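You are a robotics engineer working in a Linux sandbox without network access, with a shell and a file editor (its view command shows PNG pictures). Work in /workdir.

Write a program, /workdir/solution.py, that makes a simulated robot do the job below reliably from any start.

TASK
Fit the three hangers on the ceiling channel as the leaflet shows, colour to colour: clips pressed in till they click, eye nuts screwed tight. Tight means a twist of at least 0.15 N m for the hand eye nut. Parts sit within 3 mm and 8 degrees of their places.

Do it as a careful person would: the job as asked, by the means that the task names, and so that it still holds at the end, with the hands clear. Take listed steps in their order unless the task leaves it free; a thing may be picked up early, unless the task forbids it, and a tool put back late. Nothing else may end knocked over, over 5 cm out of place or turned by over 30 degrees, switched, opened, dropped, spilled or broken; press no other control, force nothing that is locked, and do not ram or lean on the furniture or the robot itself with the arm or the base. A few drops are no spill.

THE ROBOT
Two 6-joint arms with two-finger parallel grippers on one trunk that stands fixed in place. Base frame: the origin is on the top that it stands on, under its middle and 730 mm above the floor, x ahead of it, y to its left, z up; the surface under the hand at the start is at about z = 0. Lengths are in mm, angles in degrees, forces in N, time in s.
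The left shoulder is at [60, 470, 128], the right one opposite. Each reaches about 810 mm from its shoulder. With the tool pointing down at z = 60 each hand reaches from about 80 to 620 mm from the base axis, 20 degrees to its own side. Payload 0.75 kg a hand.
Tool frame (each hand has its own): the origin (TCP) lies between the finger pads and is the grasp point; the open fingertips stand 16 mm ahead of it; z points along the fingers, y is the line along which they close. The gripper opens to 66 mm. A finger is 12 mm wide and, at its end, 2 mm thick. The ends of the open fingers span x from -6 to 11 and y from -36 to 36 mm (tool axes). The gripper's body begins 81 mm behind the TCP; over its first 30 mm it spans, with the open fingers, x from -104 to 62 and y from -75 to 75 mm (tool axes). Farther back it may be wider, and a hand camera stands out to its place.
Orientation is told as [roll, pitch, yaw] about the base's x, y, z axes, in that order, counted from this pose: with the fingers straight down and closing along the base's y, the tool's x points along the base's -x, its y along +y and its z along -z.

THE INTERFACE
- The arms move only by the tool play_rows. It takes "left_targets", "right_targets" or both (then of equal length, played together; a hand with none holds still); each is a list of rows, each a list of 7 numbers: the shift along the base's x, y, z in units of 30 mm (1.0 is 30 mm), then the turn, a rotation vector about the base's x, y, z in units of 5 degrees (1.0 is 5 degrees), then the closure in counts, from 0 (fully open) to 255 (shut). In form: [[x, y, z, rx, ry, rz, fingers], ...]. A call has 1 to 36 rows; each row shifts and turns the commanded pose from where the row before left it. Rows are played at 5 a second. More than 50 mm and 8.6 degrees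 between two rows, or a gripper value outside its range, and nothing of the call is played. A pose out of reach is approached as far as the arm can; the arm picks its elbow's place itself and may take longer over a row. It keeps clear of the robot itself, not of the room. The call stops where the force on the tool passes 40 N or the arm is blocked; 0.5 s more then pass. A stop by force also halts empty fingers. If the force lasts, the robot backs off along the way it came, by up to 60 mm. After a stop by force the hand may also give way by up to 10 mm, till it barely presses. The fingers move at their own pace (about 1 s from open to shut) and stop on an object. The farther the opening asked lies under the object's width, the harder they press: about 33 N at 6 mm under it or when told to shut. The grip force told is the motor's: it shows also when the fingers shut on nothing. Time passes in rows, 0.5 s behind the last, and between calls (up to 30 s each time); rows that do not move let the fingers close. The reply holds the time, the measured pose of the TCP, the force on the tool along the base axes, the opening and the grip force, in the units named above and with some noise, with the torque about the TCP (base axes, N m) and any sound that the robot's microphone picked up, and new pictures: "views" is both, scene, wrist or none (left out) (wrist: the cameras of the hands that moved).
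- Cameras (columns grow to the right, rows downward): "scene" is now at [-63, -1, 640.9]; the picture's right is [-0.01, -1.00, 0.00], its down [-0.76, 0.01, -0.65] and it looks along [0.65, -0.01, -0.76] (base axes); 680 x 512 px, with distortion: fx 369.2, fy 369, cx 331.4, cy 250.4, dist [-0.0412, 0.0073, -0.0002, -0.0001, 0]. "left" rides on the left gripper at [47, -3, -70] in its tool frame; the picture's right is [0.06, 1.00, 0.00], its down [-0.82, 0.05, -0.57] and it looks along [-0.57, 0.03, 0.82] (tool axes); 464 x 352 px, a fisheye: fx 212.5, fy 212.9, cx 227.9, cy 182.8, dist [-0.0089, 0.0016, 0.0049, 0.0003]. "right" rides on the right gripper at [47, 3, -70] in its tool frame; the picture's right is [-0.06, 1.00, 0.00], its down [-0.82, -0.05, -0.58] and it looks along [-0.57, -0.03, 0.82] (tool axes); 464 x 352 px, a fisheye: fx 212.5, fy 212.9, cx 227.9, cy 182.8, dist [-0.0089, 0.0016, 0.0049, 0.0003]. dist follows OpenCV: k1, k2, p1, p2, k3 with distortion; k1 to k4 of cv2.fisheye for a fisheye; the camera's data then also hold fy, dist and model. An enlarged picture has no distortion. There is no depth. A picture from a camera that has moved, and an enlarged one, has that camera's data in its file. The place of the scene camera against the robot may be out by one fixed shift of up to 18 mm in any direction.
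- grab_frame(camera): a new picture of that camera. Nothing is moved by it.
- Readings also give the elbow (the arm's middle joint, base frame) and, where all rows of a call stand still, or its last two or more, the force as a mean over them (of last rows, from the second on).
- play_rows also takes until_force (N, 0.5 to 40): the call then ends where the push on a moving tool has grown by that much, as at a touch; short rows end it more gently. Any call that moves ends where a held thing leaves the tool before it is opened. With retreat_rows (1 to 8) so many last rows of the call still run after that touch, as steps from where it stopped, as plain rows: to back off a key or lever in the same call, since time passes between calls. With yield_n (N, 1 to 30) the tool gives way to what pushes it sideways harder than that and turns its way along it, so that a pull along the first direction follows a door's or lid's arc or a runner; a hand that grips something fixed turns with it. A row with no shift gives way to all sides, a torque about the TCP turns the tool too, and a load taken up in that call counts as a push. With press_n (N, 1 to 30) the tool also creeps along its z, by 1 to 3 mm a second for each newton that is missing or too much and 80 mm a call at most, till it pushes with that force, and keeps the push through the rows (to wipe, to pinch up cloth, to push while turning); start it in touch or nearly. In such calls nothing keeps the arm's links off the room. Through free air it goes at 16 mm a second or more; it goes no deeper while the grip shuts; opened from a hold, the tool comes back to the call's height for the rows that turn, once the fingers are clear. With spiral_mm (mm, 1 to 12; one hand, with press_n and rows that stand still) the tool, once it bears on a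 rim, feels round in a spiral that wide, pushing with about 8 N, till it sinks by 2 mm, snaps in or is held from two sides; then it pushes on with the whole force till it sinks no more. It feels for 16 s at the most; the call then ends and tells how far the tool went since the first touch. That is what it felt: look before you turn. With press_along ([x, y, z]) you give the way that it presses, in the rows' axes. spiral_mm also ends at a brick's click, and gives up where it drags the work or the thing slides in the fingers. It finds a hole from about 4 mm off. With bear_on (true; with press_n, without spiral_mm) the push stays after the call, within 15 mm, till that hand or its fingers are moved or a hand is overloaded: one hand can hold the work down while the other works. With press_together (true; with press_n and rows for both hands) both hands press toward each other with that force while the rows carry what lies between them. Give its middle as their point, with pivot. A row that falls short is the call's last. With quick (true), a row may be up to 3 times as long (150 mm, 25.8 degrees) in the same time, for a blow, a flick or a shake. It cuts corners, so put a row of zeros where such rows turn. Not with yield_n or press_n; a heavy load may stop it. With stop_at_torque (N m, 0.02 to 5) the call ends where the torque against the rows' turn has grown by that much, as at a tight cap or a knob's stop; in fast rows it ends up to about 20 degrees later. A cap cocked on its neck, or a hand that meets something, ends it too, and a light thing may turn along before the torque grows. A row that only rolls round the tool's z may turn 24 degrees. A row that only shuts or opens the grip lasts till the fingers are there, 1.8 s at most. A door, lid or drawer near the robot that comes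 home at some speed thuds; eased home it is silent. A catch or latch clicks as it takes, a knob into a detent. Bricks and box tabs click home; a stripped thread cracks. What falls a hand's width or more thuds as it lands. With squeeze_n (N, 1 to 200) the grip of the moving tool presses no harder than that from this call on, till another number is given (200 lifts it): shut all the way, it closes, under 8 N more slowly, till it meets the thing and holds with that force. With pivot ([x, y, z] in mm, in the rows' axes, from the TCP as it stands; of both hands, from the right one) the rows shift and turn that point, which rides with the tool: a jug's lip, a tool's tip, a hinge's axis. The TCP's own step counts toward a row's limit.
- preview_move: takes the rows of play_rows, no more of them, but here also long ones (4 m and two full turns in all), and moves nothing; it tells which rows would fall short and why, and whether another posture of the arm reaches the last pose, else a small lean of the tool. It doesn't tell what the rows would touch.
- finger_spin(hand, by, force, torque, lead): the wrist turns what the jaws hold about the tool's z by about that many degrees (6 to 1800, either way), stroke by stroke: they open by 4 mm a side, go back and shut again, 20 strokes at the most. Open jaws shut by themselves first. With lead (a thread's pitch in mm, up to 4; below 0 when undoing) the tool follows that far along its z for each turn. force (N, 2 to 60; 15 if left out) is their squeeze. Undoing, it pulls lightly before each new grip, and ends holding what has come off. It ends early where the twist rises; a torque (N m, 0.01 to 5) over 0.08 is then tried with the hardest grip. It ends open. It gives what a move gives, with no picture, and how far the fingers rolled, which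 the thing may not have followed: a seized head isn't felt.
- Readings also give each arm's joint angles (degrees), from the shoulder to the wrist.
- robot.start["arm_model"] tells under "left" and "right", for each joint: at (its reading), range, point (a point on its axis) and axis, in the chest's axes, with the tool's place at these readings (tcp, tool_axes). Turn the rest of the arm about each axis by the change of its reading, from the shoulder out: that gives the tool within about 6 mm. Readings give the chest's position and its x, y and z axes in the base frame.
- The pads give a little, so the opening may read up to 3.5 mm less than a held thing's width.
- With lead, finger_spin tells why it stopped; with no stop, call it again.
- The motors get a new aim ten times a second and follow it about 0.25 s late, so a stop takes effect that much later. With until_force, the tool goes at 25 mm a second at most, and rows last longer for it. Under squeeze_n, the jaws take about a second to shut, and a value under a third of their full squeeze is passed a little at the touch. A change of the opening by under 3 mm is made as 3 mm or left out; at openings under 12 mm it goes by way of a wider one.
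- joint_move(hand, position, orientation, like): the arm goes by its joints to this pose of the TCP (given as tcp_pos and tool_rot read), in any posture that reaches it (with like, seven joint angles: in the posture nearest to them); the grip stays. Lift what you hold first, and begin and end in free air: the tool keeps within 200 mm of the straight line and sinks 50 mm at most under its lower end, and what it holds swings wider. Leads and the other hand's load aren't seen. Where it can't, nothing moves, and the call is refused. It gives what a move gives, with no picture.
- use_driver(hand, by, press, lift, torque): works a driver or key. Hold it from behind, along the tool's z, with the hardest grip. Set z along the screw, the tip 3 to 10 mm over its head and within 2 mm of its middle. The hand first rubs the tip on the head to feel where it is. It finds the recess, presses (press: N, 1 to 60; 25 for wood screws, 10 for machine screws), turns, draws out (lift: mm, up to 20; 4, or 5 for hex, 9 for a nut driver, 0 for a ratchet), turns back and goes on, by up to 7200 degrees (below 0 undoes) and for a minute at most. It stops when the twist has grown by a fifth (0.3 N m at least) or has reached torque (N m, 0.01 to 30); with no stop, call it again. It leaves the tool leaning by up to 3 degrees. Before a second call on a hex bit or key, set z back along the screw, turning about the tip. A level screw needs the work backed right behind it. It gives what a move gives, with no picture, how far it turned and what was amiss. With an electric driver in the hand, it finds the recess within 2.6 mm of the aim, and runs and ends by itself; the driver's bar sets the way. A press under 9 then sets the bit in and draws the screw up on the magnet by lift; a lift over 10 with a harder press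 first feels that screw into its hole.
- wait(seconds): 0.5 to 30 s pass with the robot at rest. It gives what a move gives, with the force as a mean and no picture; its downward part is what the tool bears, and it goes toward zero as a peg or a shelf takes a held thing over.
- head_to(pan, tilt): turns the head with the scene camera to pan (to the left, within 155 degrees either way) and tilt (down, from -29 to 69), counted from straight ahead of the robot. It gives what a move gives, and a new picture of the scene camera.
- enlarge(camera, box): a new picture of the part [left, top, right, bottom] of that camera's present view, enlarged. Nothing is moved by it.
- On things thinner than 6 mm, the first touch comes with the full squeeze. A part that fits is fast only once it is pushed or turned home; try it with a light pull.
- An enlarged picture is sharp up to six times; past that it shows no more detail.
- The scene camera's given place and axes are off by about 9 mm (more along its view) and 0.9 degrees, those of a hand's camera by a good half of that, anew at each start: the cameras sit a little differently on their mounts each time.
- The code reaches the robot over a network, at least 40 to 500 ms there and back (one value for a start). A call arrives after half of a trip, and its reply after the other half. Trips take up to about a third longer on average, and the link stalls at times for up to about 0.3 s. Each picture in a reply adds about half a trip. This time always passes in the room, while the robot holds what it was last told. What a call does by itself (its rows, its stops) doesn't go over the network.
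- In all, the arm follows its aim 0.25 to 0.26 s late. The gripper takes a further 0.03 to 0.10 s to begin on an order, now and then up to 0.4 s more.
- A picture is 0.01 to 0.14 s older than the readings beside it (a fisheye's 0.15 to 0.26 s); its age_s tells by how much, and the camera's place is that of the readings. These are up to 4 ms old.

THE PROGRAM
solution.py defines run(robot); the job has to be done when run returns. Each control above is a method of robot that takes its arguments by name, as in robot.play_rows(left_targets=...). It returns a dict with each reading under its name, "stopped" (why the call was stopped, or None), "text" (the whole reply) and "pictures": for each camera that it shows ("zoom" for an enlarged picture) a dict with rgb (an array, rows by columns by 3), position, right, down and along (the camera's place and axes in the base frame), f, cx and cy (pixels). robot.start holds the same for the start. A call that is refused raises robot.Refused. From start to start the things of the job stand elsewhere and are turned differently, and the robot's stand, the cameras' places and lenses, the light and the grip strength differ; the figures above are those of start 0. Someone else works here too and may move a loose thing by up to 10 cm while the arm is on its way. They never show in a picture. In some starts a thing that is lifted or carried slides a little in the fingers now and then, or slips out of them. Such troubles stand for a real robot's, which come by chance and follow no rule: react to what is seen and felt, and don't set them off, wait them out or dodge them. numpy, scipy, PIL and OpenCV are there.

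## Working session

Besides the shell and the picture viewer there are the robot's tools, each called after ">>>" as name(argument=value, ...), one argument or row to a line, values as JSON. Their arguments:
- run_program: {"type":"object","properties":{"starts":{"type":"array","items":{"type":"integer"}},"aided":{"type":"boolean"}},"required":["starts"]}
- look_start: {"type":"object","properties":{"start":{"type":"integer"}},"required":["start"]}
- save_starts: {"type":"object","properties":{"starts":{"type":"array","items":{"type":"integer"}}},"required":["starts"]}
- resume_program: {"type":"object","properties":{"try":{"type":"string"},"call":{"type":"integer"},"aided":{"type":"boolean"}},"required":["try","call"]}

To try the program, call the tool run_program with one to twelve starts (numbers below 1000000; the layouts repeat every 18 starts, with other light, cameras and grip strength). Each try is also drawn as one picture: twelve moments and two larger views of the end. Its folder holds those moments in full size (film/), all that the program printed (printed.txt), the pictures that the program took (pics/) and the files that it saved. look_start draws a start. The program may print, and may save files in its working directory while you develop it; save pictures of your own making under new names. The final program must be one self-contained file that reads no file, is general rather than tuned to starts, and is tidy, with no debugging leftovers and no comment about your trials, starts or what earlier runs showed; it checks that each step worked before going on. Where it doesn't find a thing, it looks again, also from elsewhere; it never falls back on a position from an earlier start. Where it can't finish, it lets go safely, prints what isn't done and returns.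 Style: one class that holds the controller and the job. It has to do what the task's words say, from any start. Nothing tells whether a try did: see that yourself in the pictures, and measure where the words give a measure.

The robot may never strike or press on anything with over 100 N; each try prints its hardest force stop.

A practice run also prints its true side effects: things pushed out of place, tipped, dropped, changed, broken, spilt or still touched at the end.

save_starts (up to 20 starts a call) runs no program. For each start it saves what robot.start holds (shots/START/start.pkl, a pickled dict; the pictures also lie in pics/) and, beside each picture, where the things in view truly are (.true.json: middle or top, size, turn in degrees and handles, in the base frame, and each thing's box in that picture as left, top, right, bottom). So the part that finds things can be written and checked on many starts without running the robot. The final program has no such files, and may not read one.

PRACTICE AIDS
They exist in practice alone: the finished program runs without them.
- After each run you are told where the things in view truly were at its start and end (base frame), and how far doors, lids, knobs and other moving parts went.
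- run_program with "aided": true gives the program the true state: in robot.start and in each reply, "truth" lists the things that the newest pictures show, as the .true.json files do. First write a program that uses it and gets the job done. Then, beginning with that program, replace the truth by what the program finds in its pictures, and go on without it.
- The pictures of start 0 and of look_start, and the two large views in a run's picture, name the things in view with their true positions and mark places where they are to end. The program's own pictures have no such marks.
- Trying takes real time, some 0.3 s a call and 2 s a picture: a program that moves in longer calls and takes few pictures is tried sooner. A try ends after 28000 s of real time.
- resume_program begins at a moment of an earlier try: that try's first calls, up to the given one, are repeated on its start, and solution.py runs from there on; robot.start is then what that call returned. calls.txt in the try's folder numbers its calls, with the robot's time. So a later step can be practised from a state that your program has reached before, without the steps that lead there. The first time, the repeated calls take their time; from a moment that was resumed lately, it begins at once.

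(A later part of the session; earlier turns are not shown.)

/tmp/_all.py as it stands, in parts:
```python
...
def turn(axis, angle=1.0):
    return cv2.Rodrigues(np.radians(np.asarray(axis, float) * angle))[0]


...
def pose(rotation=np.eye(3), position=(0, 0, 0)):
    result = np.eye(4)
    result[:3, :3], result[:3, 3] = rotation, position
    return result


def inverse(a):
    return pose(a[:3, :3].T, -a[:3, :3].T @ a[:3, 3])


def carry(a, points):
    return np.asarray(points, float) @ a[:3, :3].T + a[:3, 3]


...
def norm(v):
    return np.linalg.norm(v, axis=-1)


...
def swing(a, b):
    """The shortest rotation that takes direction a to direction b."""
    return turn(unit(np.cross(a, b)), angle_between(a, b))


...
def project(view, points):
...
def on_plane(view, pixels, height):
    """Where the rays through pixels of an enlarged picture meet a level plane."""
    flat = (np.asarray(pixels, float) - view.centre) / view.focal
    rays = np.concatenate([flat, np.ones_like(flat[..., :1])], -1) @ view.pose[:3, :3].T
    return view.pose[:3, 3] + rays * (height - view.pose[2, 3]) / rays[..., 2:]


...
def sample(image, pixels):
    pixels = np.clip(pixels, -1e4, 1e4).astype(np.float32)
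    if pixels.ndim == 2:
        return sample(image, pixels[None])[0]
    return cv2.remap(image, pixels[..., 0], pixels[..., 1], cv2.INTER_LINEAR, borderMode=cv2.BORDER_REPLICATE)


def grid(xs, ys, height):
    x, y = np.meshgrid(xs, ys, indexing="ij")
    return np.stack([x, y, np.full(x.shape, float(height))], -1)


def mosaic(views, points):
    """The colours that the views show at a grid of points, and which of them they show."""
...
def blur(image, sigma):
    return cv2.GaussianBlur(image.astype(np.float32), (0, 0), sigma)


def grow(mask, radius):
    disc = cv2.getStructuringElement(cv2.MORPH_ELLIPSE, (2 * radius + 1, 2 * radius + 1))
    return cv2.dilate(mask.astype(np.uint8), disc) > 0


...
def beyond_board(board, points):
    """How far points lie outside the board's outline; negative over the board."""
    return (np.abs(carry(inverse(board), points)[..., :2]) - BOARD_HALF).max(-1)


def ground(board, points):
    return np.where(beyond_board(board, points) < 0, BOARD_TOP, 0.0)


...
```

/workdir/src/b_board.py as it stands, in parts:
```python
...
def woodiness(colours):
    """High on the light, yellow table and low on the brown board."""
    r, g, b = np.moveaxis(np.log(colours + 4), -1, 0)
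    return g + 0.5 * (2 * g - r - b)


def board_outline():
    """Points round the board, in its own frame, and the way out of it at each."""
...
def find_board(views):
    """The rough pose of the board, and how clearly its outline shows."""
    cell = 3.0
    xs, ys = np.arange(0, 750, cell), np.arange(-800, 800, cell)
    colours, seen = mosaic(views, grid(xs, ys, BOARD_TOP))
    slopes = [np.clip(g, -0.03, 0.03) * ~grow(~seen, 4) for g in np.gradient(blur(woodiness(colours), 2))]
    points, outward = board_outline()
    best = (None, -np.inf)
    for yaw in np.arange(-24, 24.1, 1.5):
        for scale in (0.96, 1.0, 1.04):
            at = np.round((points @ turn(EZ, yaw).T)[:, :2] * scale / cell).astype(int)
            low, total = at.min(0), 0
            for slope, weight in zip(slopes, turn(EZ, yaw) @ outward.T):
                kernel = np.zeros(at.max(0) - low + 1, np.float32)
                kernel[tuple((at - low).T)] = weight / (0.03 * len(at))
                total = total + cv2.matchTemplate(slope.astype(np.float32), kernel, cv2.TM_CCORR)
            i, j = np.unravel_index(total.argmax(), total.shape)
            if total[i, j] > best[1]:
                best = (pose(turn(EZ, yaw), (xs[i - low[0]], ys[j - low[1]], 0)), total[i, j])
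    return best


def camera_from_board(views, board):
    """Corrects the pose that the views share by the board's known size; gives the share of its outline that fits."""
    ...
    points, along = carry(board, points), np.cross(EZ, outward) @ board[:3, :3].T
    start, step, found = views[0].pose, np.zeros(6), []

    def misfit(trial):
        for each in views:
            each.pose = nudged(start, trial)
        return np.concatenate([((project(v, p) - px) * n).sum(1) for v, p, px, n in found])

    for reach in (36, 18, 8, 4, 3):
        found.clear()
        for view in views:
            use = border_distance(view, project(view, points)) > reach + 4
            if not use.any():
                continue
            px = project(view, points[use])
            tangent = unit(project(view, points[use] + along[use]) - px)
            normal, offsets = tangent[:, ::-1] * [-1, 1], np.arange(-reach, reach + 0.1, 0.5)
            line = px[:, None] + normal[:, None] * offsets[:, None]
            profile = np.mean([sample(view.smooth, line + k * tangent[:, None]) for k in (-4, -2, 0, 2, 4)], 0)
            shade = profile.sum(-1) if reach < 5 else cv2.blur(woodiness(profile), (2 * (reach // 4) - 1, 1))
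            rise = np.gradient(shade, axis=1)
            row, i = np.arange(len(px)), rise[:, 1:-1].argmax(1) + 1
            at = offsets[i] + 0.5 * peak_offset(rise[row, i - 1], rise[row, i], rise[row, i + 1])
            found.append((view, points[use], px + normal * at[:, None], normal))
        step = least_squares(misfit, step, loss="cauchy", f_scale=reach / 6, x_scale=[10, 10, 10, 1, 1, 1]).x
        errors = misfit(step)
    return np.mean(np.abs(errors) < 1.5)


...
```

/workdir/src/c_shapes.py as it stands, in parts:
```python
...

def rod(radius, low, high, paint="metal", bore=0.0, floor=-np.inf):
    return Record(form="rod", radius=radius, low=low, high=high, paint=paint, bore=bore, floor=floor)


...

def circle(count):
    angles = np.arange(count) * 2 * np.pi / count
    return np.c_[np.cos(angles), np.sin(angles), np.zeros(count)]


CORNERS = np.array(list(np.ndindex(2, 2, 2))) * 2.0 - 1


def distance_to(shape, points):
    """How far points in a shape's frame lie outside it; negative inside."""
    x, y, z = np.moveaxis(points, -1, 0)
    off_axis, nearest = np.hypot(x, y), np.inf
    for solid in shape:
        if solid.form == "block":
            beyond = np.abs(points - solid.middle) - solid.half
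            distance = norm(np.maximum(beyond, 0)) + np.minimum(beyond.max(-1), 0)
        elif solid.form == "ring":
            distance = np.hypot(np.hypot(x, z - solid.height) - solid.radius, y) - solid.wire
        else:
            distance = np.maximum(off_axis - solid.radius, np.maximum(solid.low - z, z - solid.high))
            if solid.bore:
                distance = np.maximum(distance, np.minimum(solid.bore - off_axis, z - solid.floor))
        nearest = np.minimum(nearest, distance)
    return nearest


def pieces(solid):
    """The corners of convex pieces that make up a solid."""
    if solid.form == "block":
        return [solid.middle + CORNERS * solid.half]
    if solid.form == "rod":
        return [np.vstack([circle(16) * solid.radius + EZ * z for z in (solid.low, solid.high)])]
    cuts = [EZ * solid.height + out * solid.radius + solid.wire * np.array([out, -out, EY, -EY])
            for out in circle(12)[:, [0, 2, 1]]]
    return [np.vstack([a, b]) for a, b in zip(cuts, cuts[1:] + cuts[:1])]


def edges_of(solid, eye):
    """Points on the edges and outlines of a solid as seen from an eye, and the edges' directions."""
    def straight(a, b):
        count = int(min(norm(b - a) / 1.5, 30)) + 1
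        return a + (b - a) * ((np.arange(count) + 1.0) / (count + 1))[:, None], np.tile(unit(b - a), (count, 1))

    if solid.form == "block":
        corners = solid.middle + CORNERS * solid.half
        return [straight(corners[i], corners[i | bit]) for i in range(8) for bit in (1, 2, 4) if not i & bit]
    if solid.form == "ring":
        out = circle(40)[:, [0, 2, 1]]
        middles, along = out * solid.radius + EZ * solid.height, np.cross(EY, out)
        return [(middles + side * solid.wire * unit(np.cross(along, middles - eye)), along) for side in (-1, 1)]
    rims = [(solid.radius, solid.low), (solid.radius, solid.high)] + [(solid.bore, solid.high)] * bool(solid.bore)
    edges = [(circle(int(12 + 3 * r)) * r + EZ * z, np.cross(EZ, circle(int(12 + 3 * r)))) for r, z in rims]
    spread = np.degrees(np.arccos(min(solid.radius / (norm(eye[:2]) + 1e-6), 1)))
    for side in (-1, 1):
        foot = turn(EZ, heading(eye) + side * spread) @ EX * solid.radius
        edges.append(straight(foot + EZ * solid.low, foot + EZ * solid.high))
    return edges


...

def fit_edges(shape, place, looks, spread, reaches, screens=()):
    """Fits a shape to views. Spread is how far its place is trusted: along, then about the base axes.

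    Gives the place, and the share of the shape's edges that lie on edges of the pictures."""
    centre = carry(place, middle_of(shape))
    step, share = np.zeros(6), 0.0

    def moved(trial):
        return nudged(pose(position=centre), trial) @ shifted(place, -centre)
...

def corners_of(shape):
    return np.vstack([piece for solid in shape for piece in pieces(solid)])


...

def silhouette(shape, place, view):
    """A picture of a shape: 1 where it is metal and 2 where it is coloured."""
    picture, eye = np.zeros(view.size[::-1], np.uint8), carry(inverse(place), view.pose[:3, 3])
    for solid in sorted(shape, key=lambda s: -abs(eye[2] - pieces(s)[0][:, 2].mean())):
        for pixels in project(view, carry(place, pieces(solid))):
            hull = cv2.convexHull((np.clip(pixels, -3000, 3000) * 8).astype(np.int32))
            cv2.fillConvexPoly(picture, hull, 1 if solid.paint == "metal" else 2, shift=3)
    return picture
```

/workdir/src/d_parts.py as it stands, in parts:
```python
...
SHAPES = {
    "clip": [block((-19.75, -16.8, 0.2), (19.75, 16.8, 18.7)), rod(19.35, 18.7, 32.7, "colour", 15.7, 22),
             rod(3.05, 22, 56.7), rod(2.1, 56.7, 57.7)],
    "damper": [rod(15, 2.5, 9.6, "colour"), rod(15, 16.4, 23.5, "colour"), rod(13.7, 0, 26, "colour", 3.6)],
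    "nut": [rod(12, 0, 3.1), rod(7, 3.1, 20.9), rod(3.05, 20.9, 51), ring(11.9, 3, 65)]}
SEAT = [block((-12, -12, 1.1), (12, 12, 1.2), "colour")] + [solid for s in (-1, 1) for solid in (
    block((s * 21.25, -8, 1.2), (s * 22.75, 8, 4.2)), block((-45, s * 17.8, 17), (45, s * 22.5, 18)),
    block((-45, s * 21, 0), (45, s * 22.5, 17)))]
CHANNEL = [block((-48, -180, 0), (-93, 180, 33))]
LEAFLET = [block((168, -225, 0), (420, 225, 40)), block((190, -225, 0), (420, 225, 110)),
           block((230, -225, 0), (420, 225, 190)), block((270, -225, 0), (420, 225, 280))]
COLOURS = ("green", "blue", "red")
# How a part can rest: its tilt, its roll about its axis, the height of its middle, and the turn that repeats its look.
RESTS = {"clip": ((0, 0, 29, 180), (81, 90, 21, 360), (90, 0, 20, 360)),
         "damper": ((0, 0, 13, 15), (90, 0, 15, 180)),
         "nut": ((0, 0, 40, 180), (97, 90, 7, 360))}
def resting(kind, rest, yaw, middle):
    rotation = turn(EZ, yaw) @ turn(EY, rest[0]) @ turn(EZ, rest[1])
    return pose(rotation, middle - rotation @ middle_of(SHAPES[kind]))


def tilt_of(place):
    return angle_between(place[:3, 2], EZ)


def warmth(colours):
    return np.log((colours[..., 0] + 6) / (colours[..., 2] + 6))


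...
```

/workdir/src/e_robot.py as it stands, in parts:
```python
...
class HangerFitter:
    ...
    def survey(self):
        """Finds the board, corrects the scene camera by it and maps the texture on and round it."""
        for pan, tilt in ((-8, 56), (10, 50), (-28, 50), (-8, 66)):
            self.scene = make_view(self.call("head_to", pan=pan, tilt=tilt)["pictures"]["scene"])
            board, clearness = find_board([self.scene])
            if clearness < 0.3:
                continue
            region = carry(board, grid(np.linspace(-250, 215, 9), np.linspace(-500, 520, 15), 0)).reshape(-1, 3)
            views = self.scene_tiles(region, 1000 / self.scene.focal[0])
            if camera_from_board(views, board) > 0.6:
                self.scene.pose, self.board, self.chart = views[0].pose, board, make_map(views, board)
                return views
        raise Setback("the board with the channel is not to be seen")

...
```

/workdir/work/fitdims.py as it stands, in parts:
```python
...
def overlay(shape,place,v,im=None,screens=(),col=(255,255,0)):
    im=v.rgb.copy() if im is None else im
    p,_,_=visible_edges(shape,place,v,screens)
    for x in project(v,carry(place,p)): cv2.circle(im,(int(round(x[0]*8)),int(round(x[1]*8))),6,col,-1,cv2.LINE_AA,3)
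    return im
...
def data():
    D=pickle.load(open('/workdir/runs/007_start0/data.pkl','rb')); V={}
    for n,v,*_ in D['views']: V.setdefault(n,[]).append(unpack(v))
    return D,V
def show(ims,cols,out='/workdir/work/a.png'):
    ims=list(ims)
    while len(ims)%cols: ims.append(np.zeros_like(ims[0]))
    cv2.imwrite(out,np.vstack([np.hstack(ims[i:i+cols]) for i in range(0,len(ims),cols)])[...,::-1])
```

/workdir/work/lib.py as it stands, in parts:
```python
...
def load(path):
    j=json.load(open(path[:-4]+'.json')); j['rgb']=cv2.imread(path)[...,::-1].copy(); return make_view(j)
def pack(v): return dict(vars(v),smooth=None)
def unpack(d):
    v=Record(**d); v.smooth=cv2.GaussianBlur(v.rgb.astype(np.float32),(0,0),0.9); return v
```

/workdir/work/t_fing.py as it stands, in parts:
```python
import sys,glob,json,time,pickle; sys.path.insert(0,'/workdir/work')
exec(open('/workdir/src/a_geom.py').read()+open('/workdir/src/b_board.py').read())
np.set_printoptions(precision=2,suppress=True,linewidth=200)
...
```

View /workdir/work/a.png

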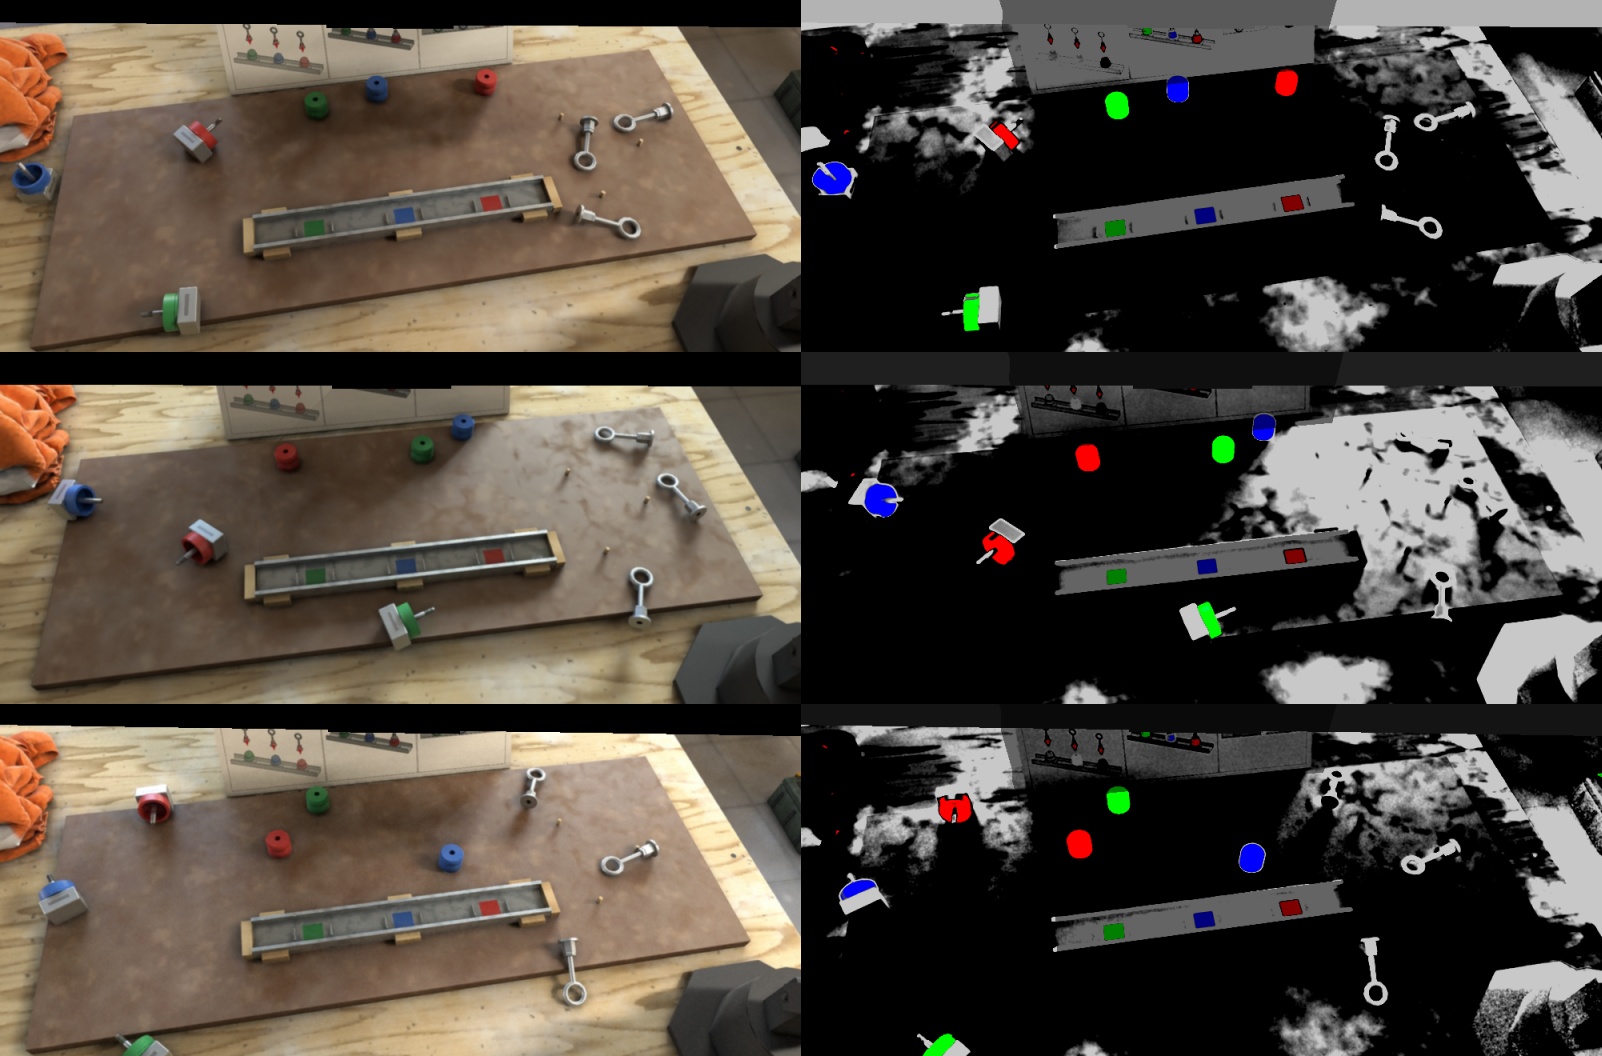

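```bash
cd /workdir; python - <<'E'
s=open('src/c_shapes.py').read()
a=s.index("def rod("); b=s.index("def distance_to(")
s=s[:a]+'''def circle(count):
    angles = np.arange(count) * 2 * np.pi / count
    return np.c_[np.cos(angles), np.sin(angles), np.zeros(count)]


CORNERS = np.array(list(np.ndindex(2, 2, 2))) * 2.0 - 1


# A shape is a list of solids. A solid's pieces are the corners of the convex bodies that make it up.

def rod(radius, low, high, paint="metal", bore=0.0, floor=-np.inf):
    pieces = np.vstack([circle(16) * radius + EZ * z for z in (low, high)])[None]
    return Record(form="rod", radius=radius, low=low, high=high, paint=paint, bore=bore, floor=floor, pieces=pieces)


def block(low, high, paint="metal"):
    middle, half = np.add(low, high) / 2, np.abs(np.subtract(high, low)) / 2
    return Record(form="block", middle=middle, half=half, paint=paint, pieces=(middle + CORNERS * half)[None])


def ring(radius, wire, height):
    cuts = np.array([EZ * height + out * radius + wire * np.array([out, -out, EY, -EY])
                     for out in circle(12)[:, [0, 2, 1]]])
    pieces = np.concatenate([cuts, np.roll(cuts, 1, 0)], 1)
    return Record(form="ring", radius=radius, wire=wire, height=height, paint="metal", pieces=pieces)


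def corners_of(shape):
    return np.vstack([solid.pieces.reshape(-1, 3) for solid in shape])


def middle_of(shape):
    corners = corners_of(shape)
    return (corners.min(0) + corners.max(0)) / 2


'''+s[b:]
a=s.index("def pieces("); b=s.index("def edges_of("); s=s[:a]+s[b:]
a=s.index("def corners_of(",s.index("def fit_edges")); b=s.index("def silhouette("); s=s[:a]+s[b:]
s=s.replace("pieces(s)[0][:, 2].mean()","s.pieces[..., 2].mean()").replace("carry(place, pieces(solid))","carry(place, solid.pieces)")
s=s.replace("corners = solid.middle + CORNERS * solid.half\n","corners = solid.pieces[0]\n")
open('src/c_shapes.py','w').write(s)

s=open('src/d_parts.py').read()
a=s.index("CHANNEL = "); b=s.index("COLOURS = ")
s=s[:a]+'''CHANNEL = [block((-47.5, -180, 15), (-92.5, 180, 33))]
'''+s[b:]
a=s.index("def warmth(")
s=s[:a]+'''def paint_evidence(colours):
    """For each paint, from -1 to 1, how surely each pixel shows it."""
    r, g, b = np.moveaxis(np.log(colours + 6), -1, 0)
    leads = {"green": 2 * g - r - b - 0.5, "blue": b - r - 0.3, "red": np.minimum(r + b - 2 * g - 0.35, r - b - 0.5),
             "cloth": np.minimum(r - b - 0.95, 0.3 - np.abs(r + b - 2 * g))}
    return {paint: np.clip(lead / 0.15, -1, 1) for paint, lead in leads.items()}


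def edge_field(image, full):
    """Each edge as a vector of twice its angle, of length 1 from a slope of full on."""
    dy, dx = np.gradient(image, axis=(0, 1))
    field = np.stack([(dx * dx - dy * dy).sum(-1), (2 * dx * dy).sum(-1)], -1)
    size = norm(field)[..., None] + 1e-9
    return field / size * np.minimum(np.sqrt(size) / full, 1)


def evidence_in(view, screens):
    """What a close-up shows of the paints, of metal and of edges, but for the known things that screen it."""
    evidence, light = paint_evidence(view.smooth), np.log(view.smooth + 12)
    around = np.log(cv2.medianBlur(view.smooth.astype(np.uint8), 61) + 12.0)
    r, g, b = np.moveaxis(light - around, -1, 0)
    grey = np.clip((b - r) / 0.05 - 1 + np.clip(g / 0.2, 0, 1.5), -1, 1)
    evidence["metal"] = np.minimum(grey, -np.max(list(evidence.values()), 0))
    evidence["edges"] = blur(edge_field(light, 0.12), 0.8)
    for image in evidence.values():
        image[~view.seen] = 0
    for shape, place, colour in screens:
        covered = grow(silhouette(shape, place, view), 2)
        for paint in {"metal", "edges", colour or "metal"}:
            evidence[paint][covered] = 0
    return evidence


def close_up(views, target, half=75):
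    """A picture made from views with one eye, that looks at a target with one pixel to the millimetre."""
    eye = views[0].pose[:3, 3]
    aimed = pose(swing(views[0].pose[:3, 2], target - eye) @ views[0].pose[:3, :3], eye)
    distance, span = norm(target - eye), np.arange(-half, half + 1)
    view = Record(pose=aimed, size=np.array([len(span)] * 2), model=None, dist=None, hidden=None,
                  focal=np.array([distance] * 2), centre=np.array([half, half], float))
    points = carry(aimed, grid(span, span, distance).swapaxes(0, 1))
    view.smooth, view.seen = mosaic(views, points)
    if views[0].hidden is not None:
        view.seen &= sample(views[0].hidden, project(views[0], points)) == 0
    view.seen = ~grow(~view.seen, 2)
    return view


def best_rests(view, evidence, kind, colour, board, reach):
    """For each way that a part can rest, the place near the middle of a close-up that explains it best."""
    maps = np.dstack([evidence[colour or "metal"], evidence["metal"], evidence["edges"]]).astype(np.float32)
    maps = cv2.copyMakeBorder(maps, *[reach] * 4, cv2.BORDER_CONSTANT)
    parts = []
    for rest in RESTS[kind]:
        height = ground(board, carry(view.pose, EZ * view.focal[0])) + rest[2]
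        best = Record(kind=kind, colour=colour, share=-1)
        for yaw in np.arange(0, rest[3], 6 if kind == "nut" else 12):
            picture = silhouette(SHAPES[kind], resting(kind, rest, yaw, on_plane(view, view.centre, height)), view)
            x, y, w, h = cv2.boundingRect(grow(picture, 3).astype(np.uint8))
            picture = picture[y:y + h, x:x + w]
            rim = grow(picture, 3) & ~grow(picture, 1)
            masks = np.dstack([picture == 2, picture == 1])
            outline = edge_field(blur(masks, 0.8), 0.45)
            model = np.dstack([masks[..., 0] - rim * bool(colour), 0.4 * masks[..., 1] - 0.4 * rim, 2.5 * outline])
            scores = cv2.matchTemplate(maps[y:y + h + 2 * reach, x:x + w + 2 * reach], model.astype(np.float32),
                                       cv2.TM_CCORR) / np.abs(model).sum()
            if scores.max() > best.share:
                pixel = np.array(np.unravel_index(scores.argmax(), scores.shape))[::-1] - reach + view.centre
                middle = on_plane(view, pixel, ground(board, on_plane(view, pixel, height)) + rest[2])
                best.share, best.place = scores.max(), resting(kind, rest, yaw, middle)
        parts.append(best)
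    return parts


def best_part(views, view, kind, colour, board, screens, reach=30):
    """The part's likeliest place near the middle of a close-up, fitted to the views' edges, and how well it fits."""
    evidence = evidence_in(view, screens)
    parts = best_rests(view, evidence, kind, colour, board, reach)
    least = max(max(part.share for part in parts) - 0.1, 0.2)
    for part in parts:
        part.fit = 0.0
        if part.share > least:
            part.place, edges = fit_edges(SHAPES[kind], part.place, views, np.array([5, 5, 2, 4, 4, 10]), (3.5, 2, 1.2))
            painted = evidence[colour][silhouette(SHAPES[kind], part.place, view) == 2].mean() if colour else 1
            part.fit = (edges + part.share) / 2 * np.clip(painted + 0.3, 0, 1)
    return max(parts, key=lambda part: part.fit)


def blobs(mask, points, least):
    """Points spread over the larger patches of a mask."""
    _, labels, stats, _ = cv2.connectedComponentsWithStats(mask.astype(np.uint8))
    seeds = []
    for label in np.nonzero(stats[1:, 4] >= least)[0] + 1:
        patch = points[labels == label]
        while len(patch) >= least:
            seeds.append(patch[norm(patch - patch[norm(patch - patch.mean(0)).argmax()]) < 85].mean(0))
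            patch = patch[norm(patch - seeds[-1]) > 48]
    return seeds


def find_parts(views, board, wanted, screens):
    """The loose parts that the scene camera's views show; wanted lists their kinds and colours."""
    overview = close_up(views, carry(board, (-20, 30, 30)), 560)
    at = on_plane(overview, grid(*[np.arange(overview.size[0])] * 2, 0).swapaxes(0, 1)[..., :2], 28)
    x, y, _ = np.moveaxis(carry(inverse(board), at), -1, 0)
    overview.seen &= (beyond_board(board, at) < 190) & ((x < 185) | (np.abs(y) > 240)) & (y > -500)
    evidence = evidence_in(overview, screens)
    evidence["metal"] = np.minimum(blur(evidence["metal"], 1), 3 * blur(norm(evidence["edges"]), 3) - 1)
    trials = [Record(kind=kind, colour=colour, view=close_up(views, seed), part=None)
              for kind, colour in dict.fromkeys(wanted)
              for seed in blobs(evidence[colour or "metal"] > 0.2, at, 80 if colour else 200)]
    parts, wanted, screens = [], list(wanted), list(screens)
    for colours in (COLOURS, (None,)):
        while True:
            left = [trial for trial in trials if (trial.kind, trial.colour) in wanted and trial.colour in colours]
            for trial in left:
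                trial.part = trial.part or best_part(views, trial.view, trial.kind, trial.colour, board, screens)
            part = max((trial.part for trial in left), key=lambda p: p.fit, default=None)
            if part is None or part.fit < 0.3:
                break
            parts.append(part)
            wanted.remove((part.kind, part.colour))
            screens.append((SHAPES[part.kind], part.place, part.colour))
            for trial in left:
                if norm(trial.part.place[:3, 3] - part.place[:3, 3]) < 80 and trial.colour == part.colour:
                    trial.part = None
    print(len(trials), sorted(np.round([t.part.fit for t in trials if t.part and not t.colour], 2))[-3:])
    return parts
'''
open('src/d_parts.py','w').write(s)
E
cat > work/t_find.py <<'E'
from fitdims import *
ims=[]
for f in sys.argv[1:]:
    D=pickle.load(open(f,'rb')); V=[unpack(v) for v in D['tiles']]; B=D['board']; t0=time.time()
    screens=[(CHANNEL,B,None)]+[(SEAT[:1],B@pose(turn(EZ,90),(-70,y,15)),c) for y,c in zip((110,0,-110),COLOURS)]+[([rod(105,0,150)],pose(position=SHOULDER[h]*[1,1,0]),None) for h in HANDS]
    P=find_parts(V,B,[(k,c) for k in ('clip','damper') for c in COLOURS]+[('nut',None)]*3,screens)
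    T=[t for t in D['truth']]
    ov=close_up(V,carry(B,(-20,0,30)),520); ov.rgb=ov.smooth.astype(np.uint8); im=ov.rgb.copy(); out=[]
    for p in P:
        pl=p.place
        overlay(SHAPES[p.kind],pl,ov,im)
        m=carry(pl,middle_of(SHAPES[p.kind])); tt=min(T,key=lambda t:norm(t['centre']-m))
        out.append((p,m,np.array(tt['centre']),tilt_of(pl),tt))
    bt=np.array([347.5,-93 if 'start11' not in f else -43,0])
    out=[(p,carry(inverse(B),m)-(c-bt),tl,tt) for p,m,c,tl,tt in out]
    print(f,len(P),'time %.1f'%(time.time()-t0),np.array([p.fit for p in P]),np.array([p.share for p in P]))
    for p,d,tl,tt in out:
        if norm(d)>4 or abs(tl-tt['tilt'])>6 or p.kind not in tt['name']: print('  ',p.kind,p.colour,'%.2f fit %.2f'%(p.share,p.fit),d,round(tl),tt['tilt'],tt['name'])
    ims.append(cv2.resize(im[300:780],None,fx=.75,fy=.75,interpolation=cv2.INTER_AREA))
show(ims,2)
E
cd work; python t_find.py ../runs/012_start[0-578]/tiles.pkl
```

```text
Traceback (most recent call last):
  File "/workdir/work/t_find.py", line 6, in <module>
    P=find_parts(V,B,[(k,c) for k in ('clip','damper') for c in COLOURS]+[('nut',None)]*3,screens)
  File "/tmp/_all.py", line 705, in find_parts
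    trial.part = trial.part or best_part(views, trial.view, trial.kind, trial.colour, board, screens)
                               ~~~~~~~~~^^^^^^^^^^^^^^^^^^^^^^^^^^^^^^^^^^^^^^^^^^^^^^^^^^^^^^^^^^^^^
  File "/tmp/_all.py", line 666, in best_part
    parts = best_rests(view, evidence, kind, colour, board, reach)
  File "/tmp/_all.py", line 652, in best_rests
    model = np.dstack([masks[..., 0] - rim * bool(colour), 0.4 * masks[..., 1] - 0.4 * rim, 2.5 * outline])
                       ~~~~~~~~~~~~~~^~~~~~~~~~~~~~~~~~~~
TypeError: numpy boolean subtract, the `-` operator, is not supported, use the bitwise_xor, the `^` operator, or the logical_xor function instead.
```

```bash
cd /workdir; sed -i 's/masks = np.dstack(\[picture == 2, picture == 1\])/masks = np.dstack([picture == 2, picture == 1]).astype(float)/' src/d_parts.py; cd work; python t_find.py ../runs/012_start[0-578]/tiles.pkl 2>&1 | sed 's/np.float64//g'
```

```text
48 [(0.27), (0.28), (0.3)]
../runs/012_start0/tiles.pkl 9 time 20.6 [0.74 0.74 0.73 0.69 0.64 0.55 0.64 0.58 0.54] [0.62 0.84 0.78 0.79 0.55 0.54 0.5  0.44 0.5 ]
   damper green 0.84 fit 0.74 [-3.19  2.41 -0.22] 1 0 rubber damper
   damper blue 0.79 fit 0.69 [-3.61  2.56  0.5 ] 1 0 rubber damper
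46 [(0.27), (0.29), (0.31)]
../runs/012_start1/tiles.pkl 9 time 19.9 [0.72 0.71 0.66 0.64 0.61 0.58 0.57 0.54 0.53] [0.85 0.81 0.8  0.64 0.6  0.52 0.42 0.48 0.53]
   clip red 0.52 fit 0.58 [-3.03 -1.1   3.27] 83 81 hanger clip
42 [(0.29), (0.35), (0.39)]
../runs/012_start2/tiles.pkl 9 time 19.1 [0.73 0.7  0.7  0.65 0.64 0.63 0.6  0.57 0.54] [0.79 0.82 0.75 0.58 0.63 0.43 0.51 0.43 0.44]
   damper blue 0.82 fit 0.70 [-5.63 -2.27  7.35] 2 0 rubber damper
   nut None 0.43 fit 0.57 [ 2.24 -2.43 -2.29] 95 97 hand eye nut
40 [(0.29), (0.29), (0.33)]
../runs/012_start3/tiles.pkl 9 time 17.0 [0.74 0.74 0.72 0.71 0.62 0.59 0.64 0.61 0.55] [0.85 0.7  0.77 0.81 0.52 0.49 0.54 0.4  0.45]
   damper green 0.85 fit 0.74 [-2.37  4.42  0.9 ] 0 0 rubber damper
   clip green 0.70 fit 0.74 [-1.3   6.05  2.56] 81 81 hanger clip
   damper red 0.81 fit 0.71 [-2.74  4.41  0.3 ] 1 0 rubber damper
   clip blue 0.52 fit 0.62 [-3.57  1.62 -1.3 ] 82 81 hanger clip
   clip red 0.49 fit 0.59 [-2.41  3.74 -2.96] 83 81 hanger clip
   nut None 0.54 fit 0.64 [ 0.89  5.17 -2.79] 96 97 hand eye nut
36 [(0.27), (0.28), (0.31)]
../runs/012_start4/tiles.pkl 9 time 16.3 [0.74 0.73 0.72 0.71 0.62 0.55 0.6  0.55 0.54] [0.82 0.64 0.78 0.81 0.5  0.49 0.49 0.49 0.36]
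   damper blue 0.82 fit 0.74 [-2.52  5.12  2.59] 2 0 rubber damper
   damper red 0.78 fit 0.72 [-5.61  3.61  3.86] 1 0 rubber damper
   damper green 0.81 fit 0.71 [-4.1   4.01  0.72] 1 0 rubber damper
   clip red 0.49 fit 0.55 [-5.    2.1  -1.85] 81 81 hanger clip
   nut None 0.49 fit 0.60 [ 3.1  -0.34 -8.3 ] 110 111 hand eye nut
32 [(0.28), (0.3), (0.5)]
../runs/012_start5/tiles.pkl 9 time 14.3 [0.73 0.7  0.69 0.66 0.66 0.6  0.58 0.58 0.57] [0.8  0.84 0.77 0.52 0.6  0.45 0.43 0.51 0.47]
   damper green 0.80 fit 0.73 [-1.48  4.3   0.47] 1 0 rubber damper
   damper red 0.84 fit 0.70 [-3.75  4.76  3.25] 1 0 rubber damper
   damper blue 0.77 fit 0.69 [-3.3   4.44  1.31] 0 0 rubber damper
   clip red 0.52 fit 0.66 [-2.57  3.25 -0.36] 81 81 hanger clip
   clip green 0.60 fit 0.66 [ 1.15  6.16 -5.52] 82 81 hanger clip
46 [(0.29), (0.3), (0.31)]
../runs/012_start7/tiles.pkl 9 time 20.2 [0.78 0.73 0.71 0.7  0.62 0.48 0.63 0.52 0.4 ] [0.69 0.84 0.76 0.8  0.56 0.47 0.49 0.37 0.36]
   clip green 0.69 fit 0.78 [-1.53  8.55  2.13] 82 81 hanger clip
   damper green 0.84 fit 0.73 [-5.43  6.35 -0.11] 1 0 rubber damper
   damper red 0.76 fit 0.71 [-2.4   6.78  0.27] 1 0 rubber damper
   damper blue 0.80 fit 0.70 [-5.85  5.03  1.69] 2 0 rubber damper
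   clip red 0.56 fit 0.62 [-3.21  3.79 -4.21] 81 81 hanger clip
   clip blue 0.47 fit 0.48 [-5.72  1.4  -2.43] 80 81 hanger clip
   nut None 0.49 fit 0.63 [-1.1   6.79  1.44] 102 97 hand eye nut
   nut None 0.36 fit 0.40 [ 5.08 -0.93 -1.26] 96 97 hand eye nut
41 [(0.28), (0.28), (0.29)]
../runs/012_start8/tiles.pkl 9 time 17.6 [0.74 0.72 0.71 0.65 0.64 0.64 0.58 0.58 0.42] [0.6  0.83 0.79 0.64 0.59 0.81 0.46 0.5  0.37]
   clip green 0.60 fit 0.74 [-2.99 -1.71  4.38] 81 81 hanger clip
   damper green 0.83 fit 0.72 [-4.44 -0.45  5.9 ] 1 0 rubber damper
   damper red 0.79 fit 0.71 [-4.2 -0.9  5.2] 1 0 rubber damper
   damper blue 0.81 fit 0.64 [-2.72 -0.05  3.2 ] 87 0 rubber damper
   nut None 0.50 fit 0.58 [ 2.37 -2.73 -1.89] 96 97 hand eye nut
   nut None 0.37 fit 0.42 [ 1.67 -1.67 -5.89] 94 92 hand eye nut
```

```bash
cd /workdir/work; cat > t_bo.py <<'E'
from fitdims import *
rows=[]
for f in sys.argv[1:]:
    D=pickle.load(open(f,'rb')); V=[unpack(v) for v in D['tiles']]; B=D['board']; ims=[]
    for xs,ys,T in ((np.arange(-175,175,1.),np.arange(405,435,.25),1),(np.arange(-175,175,1.),np.arange(-435,-405,.25),1),(np.arange(147.5,177.5,.25),np.arange(-435,435,2.),0),(np.arange(-185,-155,.25),np.arange(-435,435,2.),0)):
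        c,seen=mosaic(V,carry(B,grid(xs,ys,15))); c=(c*seen[...,None]).astype(np.uint8)
        c=c.swapaxes(0,1).copy() if T else c
        k=60 if xs[0]!=-185 else 90
        c[k,::6]=(0,255,255); ims.append(c)
    rows.append(np.hstack(ims))
show(rows,1)
E
python t_bo.py ../runs/012_start[0-578]/tiles.pkl
```

```text
(no output)
```

View /workdir/work/a.png

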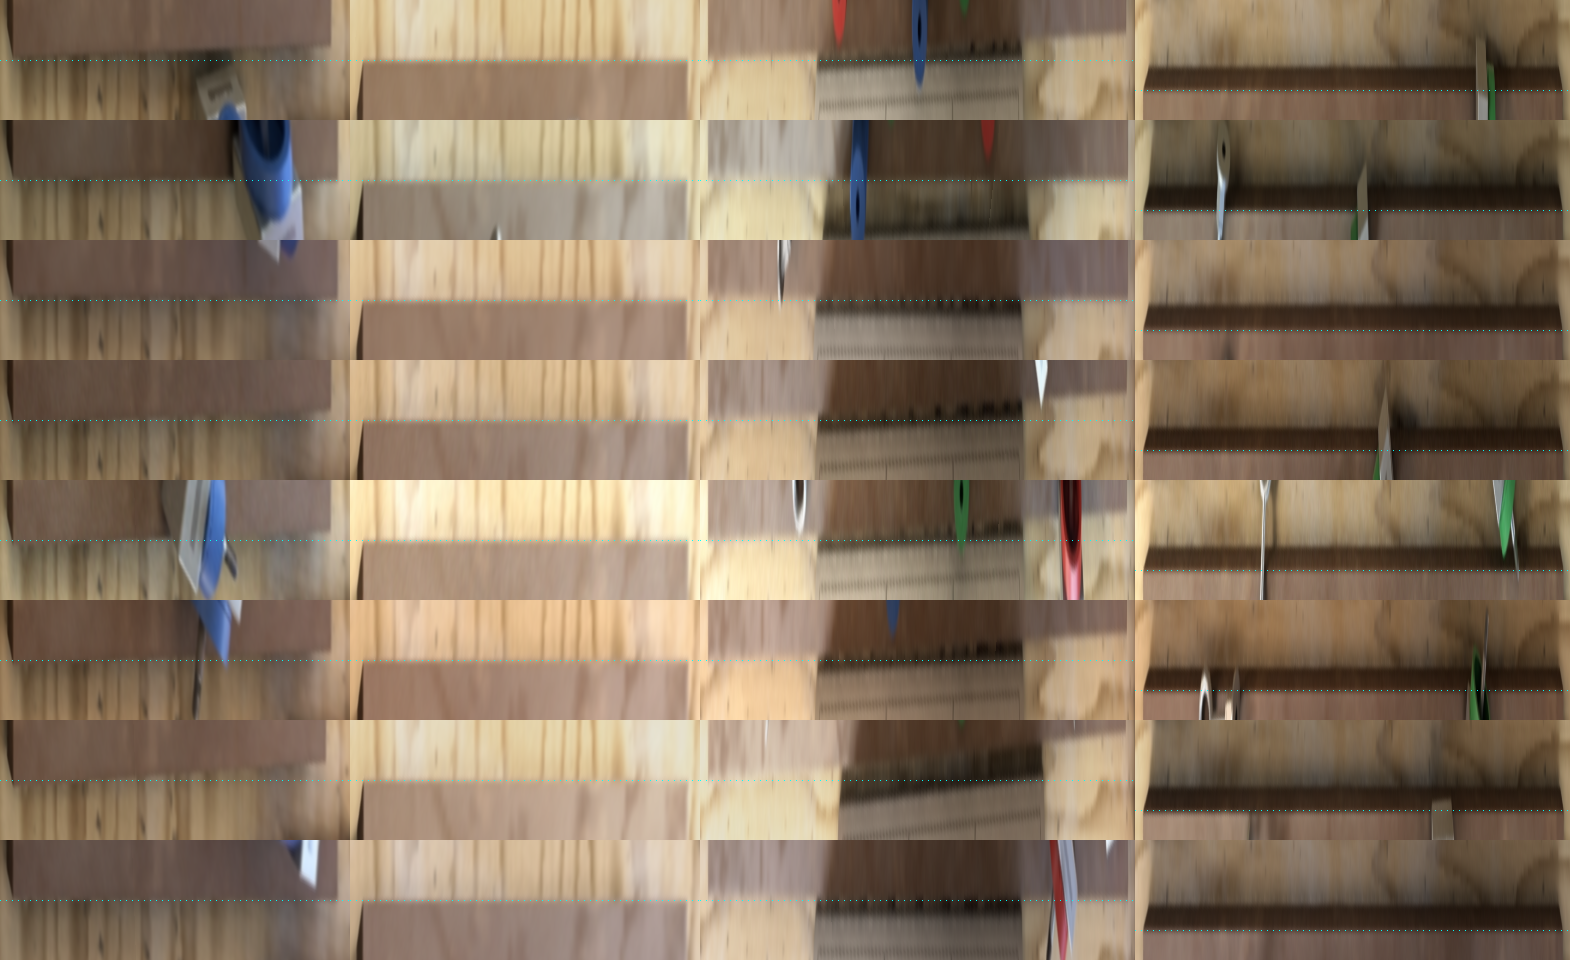

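```bash
cd /workdir; python - <<'E'
s=open('src/b_board.py').read()
s=s.replace('''    points, outward = board_outline()
    points, along = carry(board, points)''','''    points, outward = board_outline()
    clear = (outward[:, 0] < 1) | (np.abs(points[:, 1]) > 240)
    points, outward = points[clear], outward[clear]
    points, along = carry(board, points)''')
s=s.replace("for reach in (36, 18, 8, 4, 3):","for reach in (36, 24, 16, 10, 6, 4, 3):")
s=s.replace('''            shade = profile.sum(-1) if reach < 5 else cv2.blur(woodiness(profile), (2 * (reach // 4) - 1, 1))
            rise = np.gradient(shade, axis=1)
''','''            shade = (profile / (profile.mean(1, keepdims=True) + 4)) @ [-1, 3.6, -2]
            rise = np.gradient(cv2.GaussianBlur(shade, (25, 1), min(reach / 3, 4), sigmaY=0.01), axis=1)
''')
open('src/b_board.py','w').write(s)
s=open('work/t_bo.py').read()
s=s.replace("ims=[]\n","ims=[]; p0=V[0].pose\n    for v in V: v.pose=unpack(D['scene']).told\n    print(camera_from_board(V,B), gap(p0,V[0].pose), V[0].pose[2,3]-V[0].told[2,3]); D['tiles']=[pack(v) for v in V]; D['scene']['pose']=V[0].pose; pickle.dump(D,open(f,'wb'))\n")
open('work/t_bo.py','w').write(s)
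E
cd work; python t_bo.py ../runs/012_start[0-578]/tiles.pkl
```

```text
0.9807692307692307 [ -5.36 -15.1    0.41   0.88  -0.43   0.34] -4.916084110791303
0.9448621553884712 [ 0.78  0.19  0.5  -0.01  0.07 -0.01] 6.957984646754653
1.0 [-0.06  1.19  0.06 -0.05 -0.01 -0.03] 16.43216583269748
0.9522546419098143 [ -6.54 -17.11  -0.23   0.95  -0.52   0.36] 14.026598885882777
0.9333333333333333 [ -6.94 -18.52  -0.05   1.01  -0.54   0.4 ] 13.793051814213072
0.9479166666666666 [ -5.94 -17.17   0.16   0.96  -0.48   0.35] -4.157943367569828
0.9818652849740933 [-11.45 -29.99   0.14   1.67  -0.9    0.66] 3.255800194007975
0.9949367088607595 [-0.21  1.09 -0.23 -0.05 -0.03 -0.03] 13.911746019145312
```

View /workdir/work/a.png

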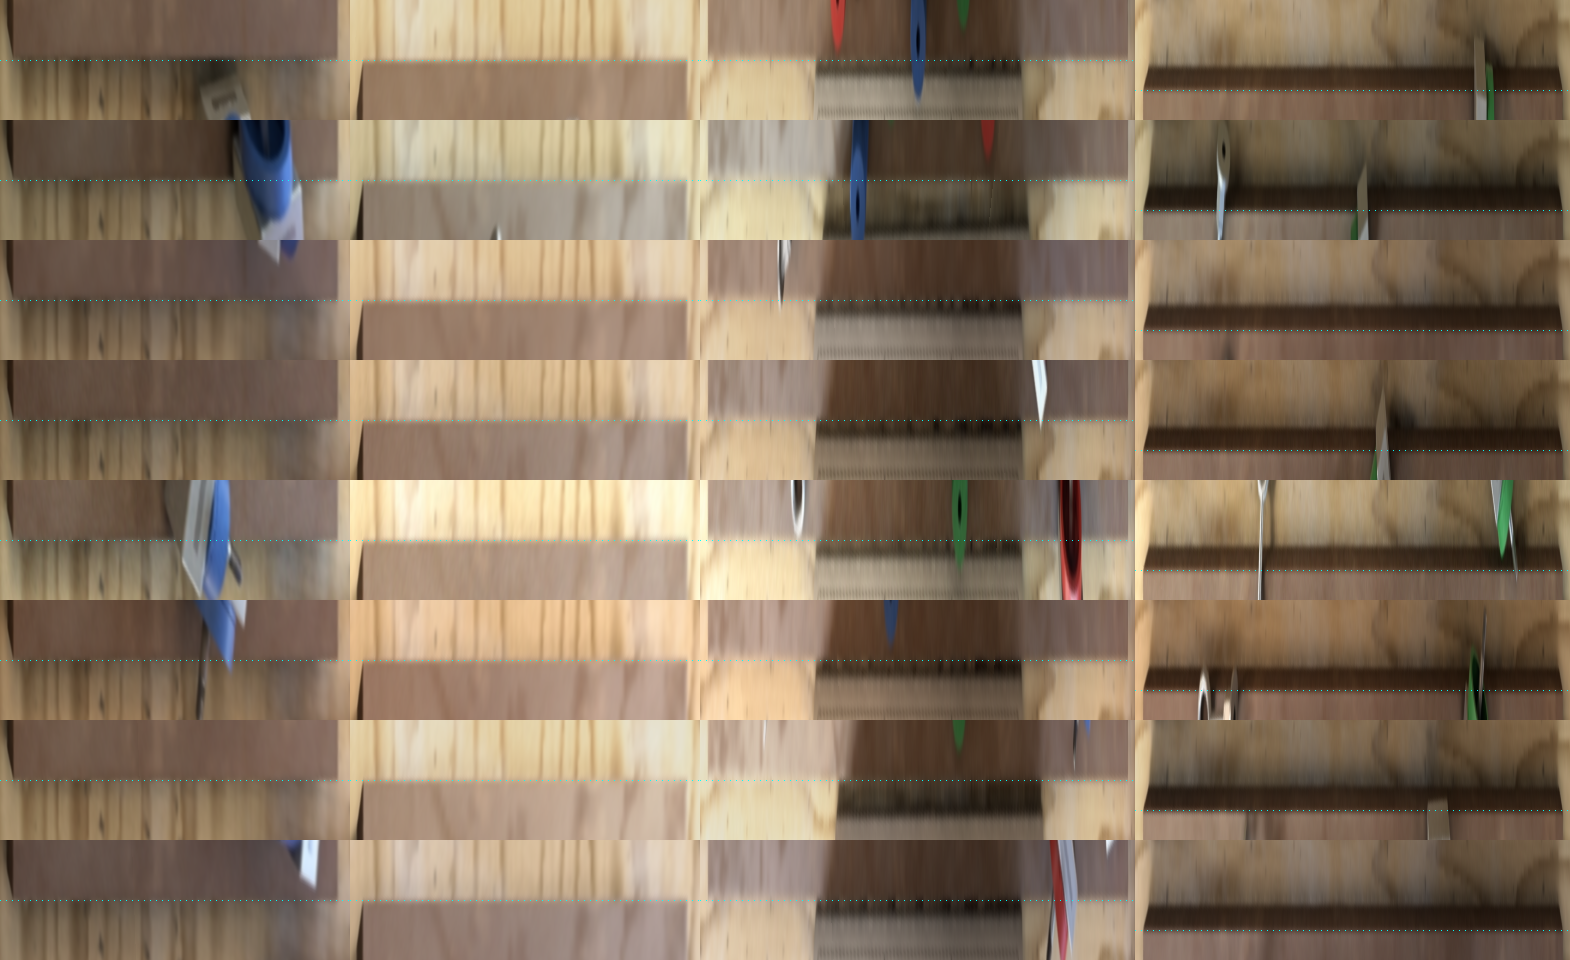

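```bash
cd /workdir; sed -i 's/camera_from_board(views, board) > 0.6/camera_from_board(views, board) > 0.75/' src/e_robot.py; cat > work/t_gr.py <<'E'
from fitdims import *
D=pickle.load(open('../runs/007_start0/data.pkl','rb'))
def hulls(opening):
    H=[]
    for s in (-1,1):
        sec=[(16,-3,3,2),(2,-7,7,10),(-38,-12,12,33),(-81,-12,16,33)]
        cut=[[(x,s*(opening/2+y),z) for x in (a,b) for y in (0,t)] for z,a,b,t in sec]
        H+=[np.array(a+b,float) for a,b in zip(cut,cut[1:])]
    for lo,hi in (((-24,-75,-111),(24,75,-72)),((-114,-25,-138),(-60,25,-92)),((-60,-20,-125),(24,20,-95)),((24,-9,-100),(62,9,-62)),((-22,-22,-200),(22,22,-111))): H.append(block(lo,hi).pieces[0])
    return H
ims=[]
for n,v,T,q,op in D['views']:
    if n=='grip' or (n=='chan_full' and len(ims)<1):
        v=unpack(v); im=v.rgb.copy(); im=(255*(im/255.)**0.6).astype(np.uint8)
        for h in hulls(op):
            if n!='grip' and h[:,2].min()<-60: continue
            cv2.polylines(im,[cv2.convexHull(project(v,carry(T,h)).astype(np.int32))],True,(0,255,0),1)
        ims.append(cv2.resize(im,(544,410),interpolation=cv2.INTER_AREA))
show([ims[i] for i in (0,1,3,4,5,7)],3)
E
cd work; python t_gr.py
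```

```text
(no output)
```

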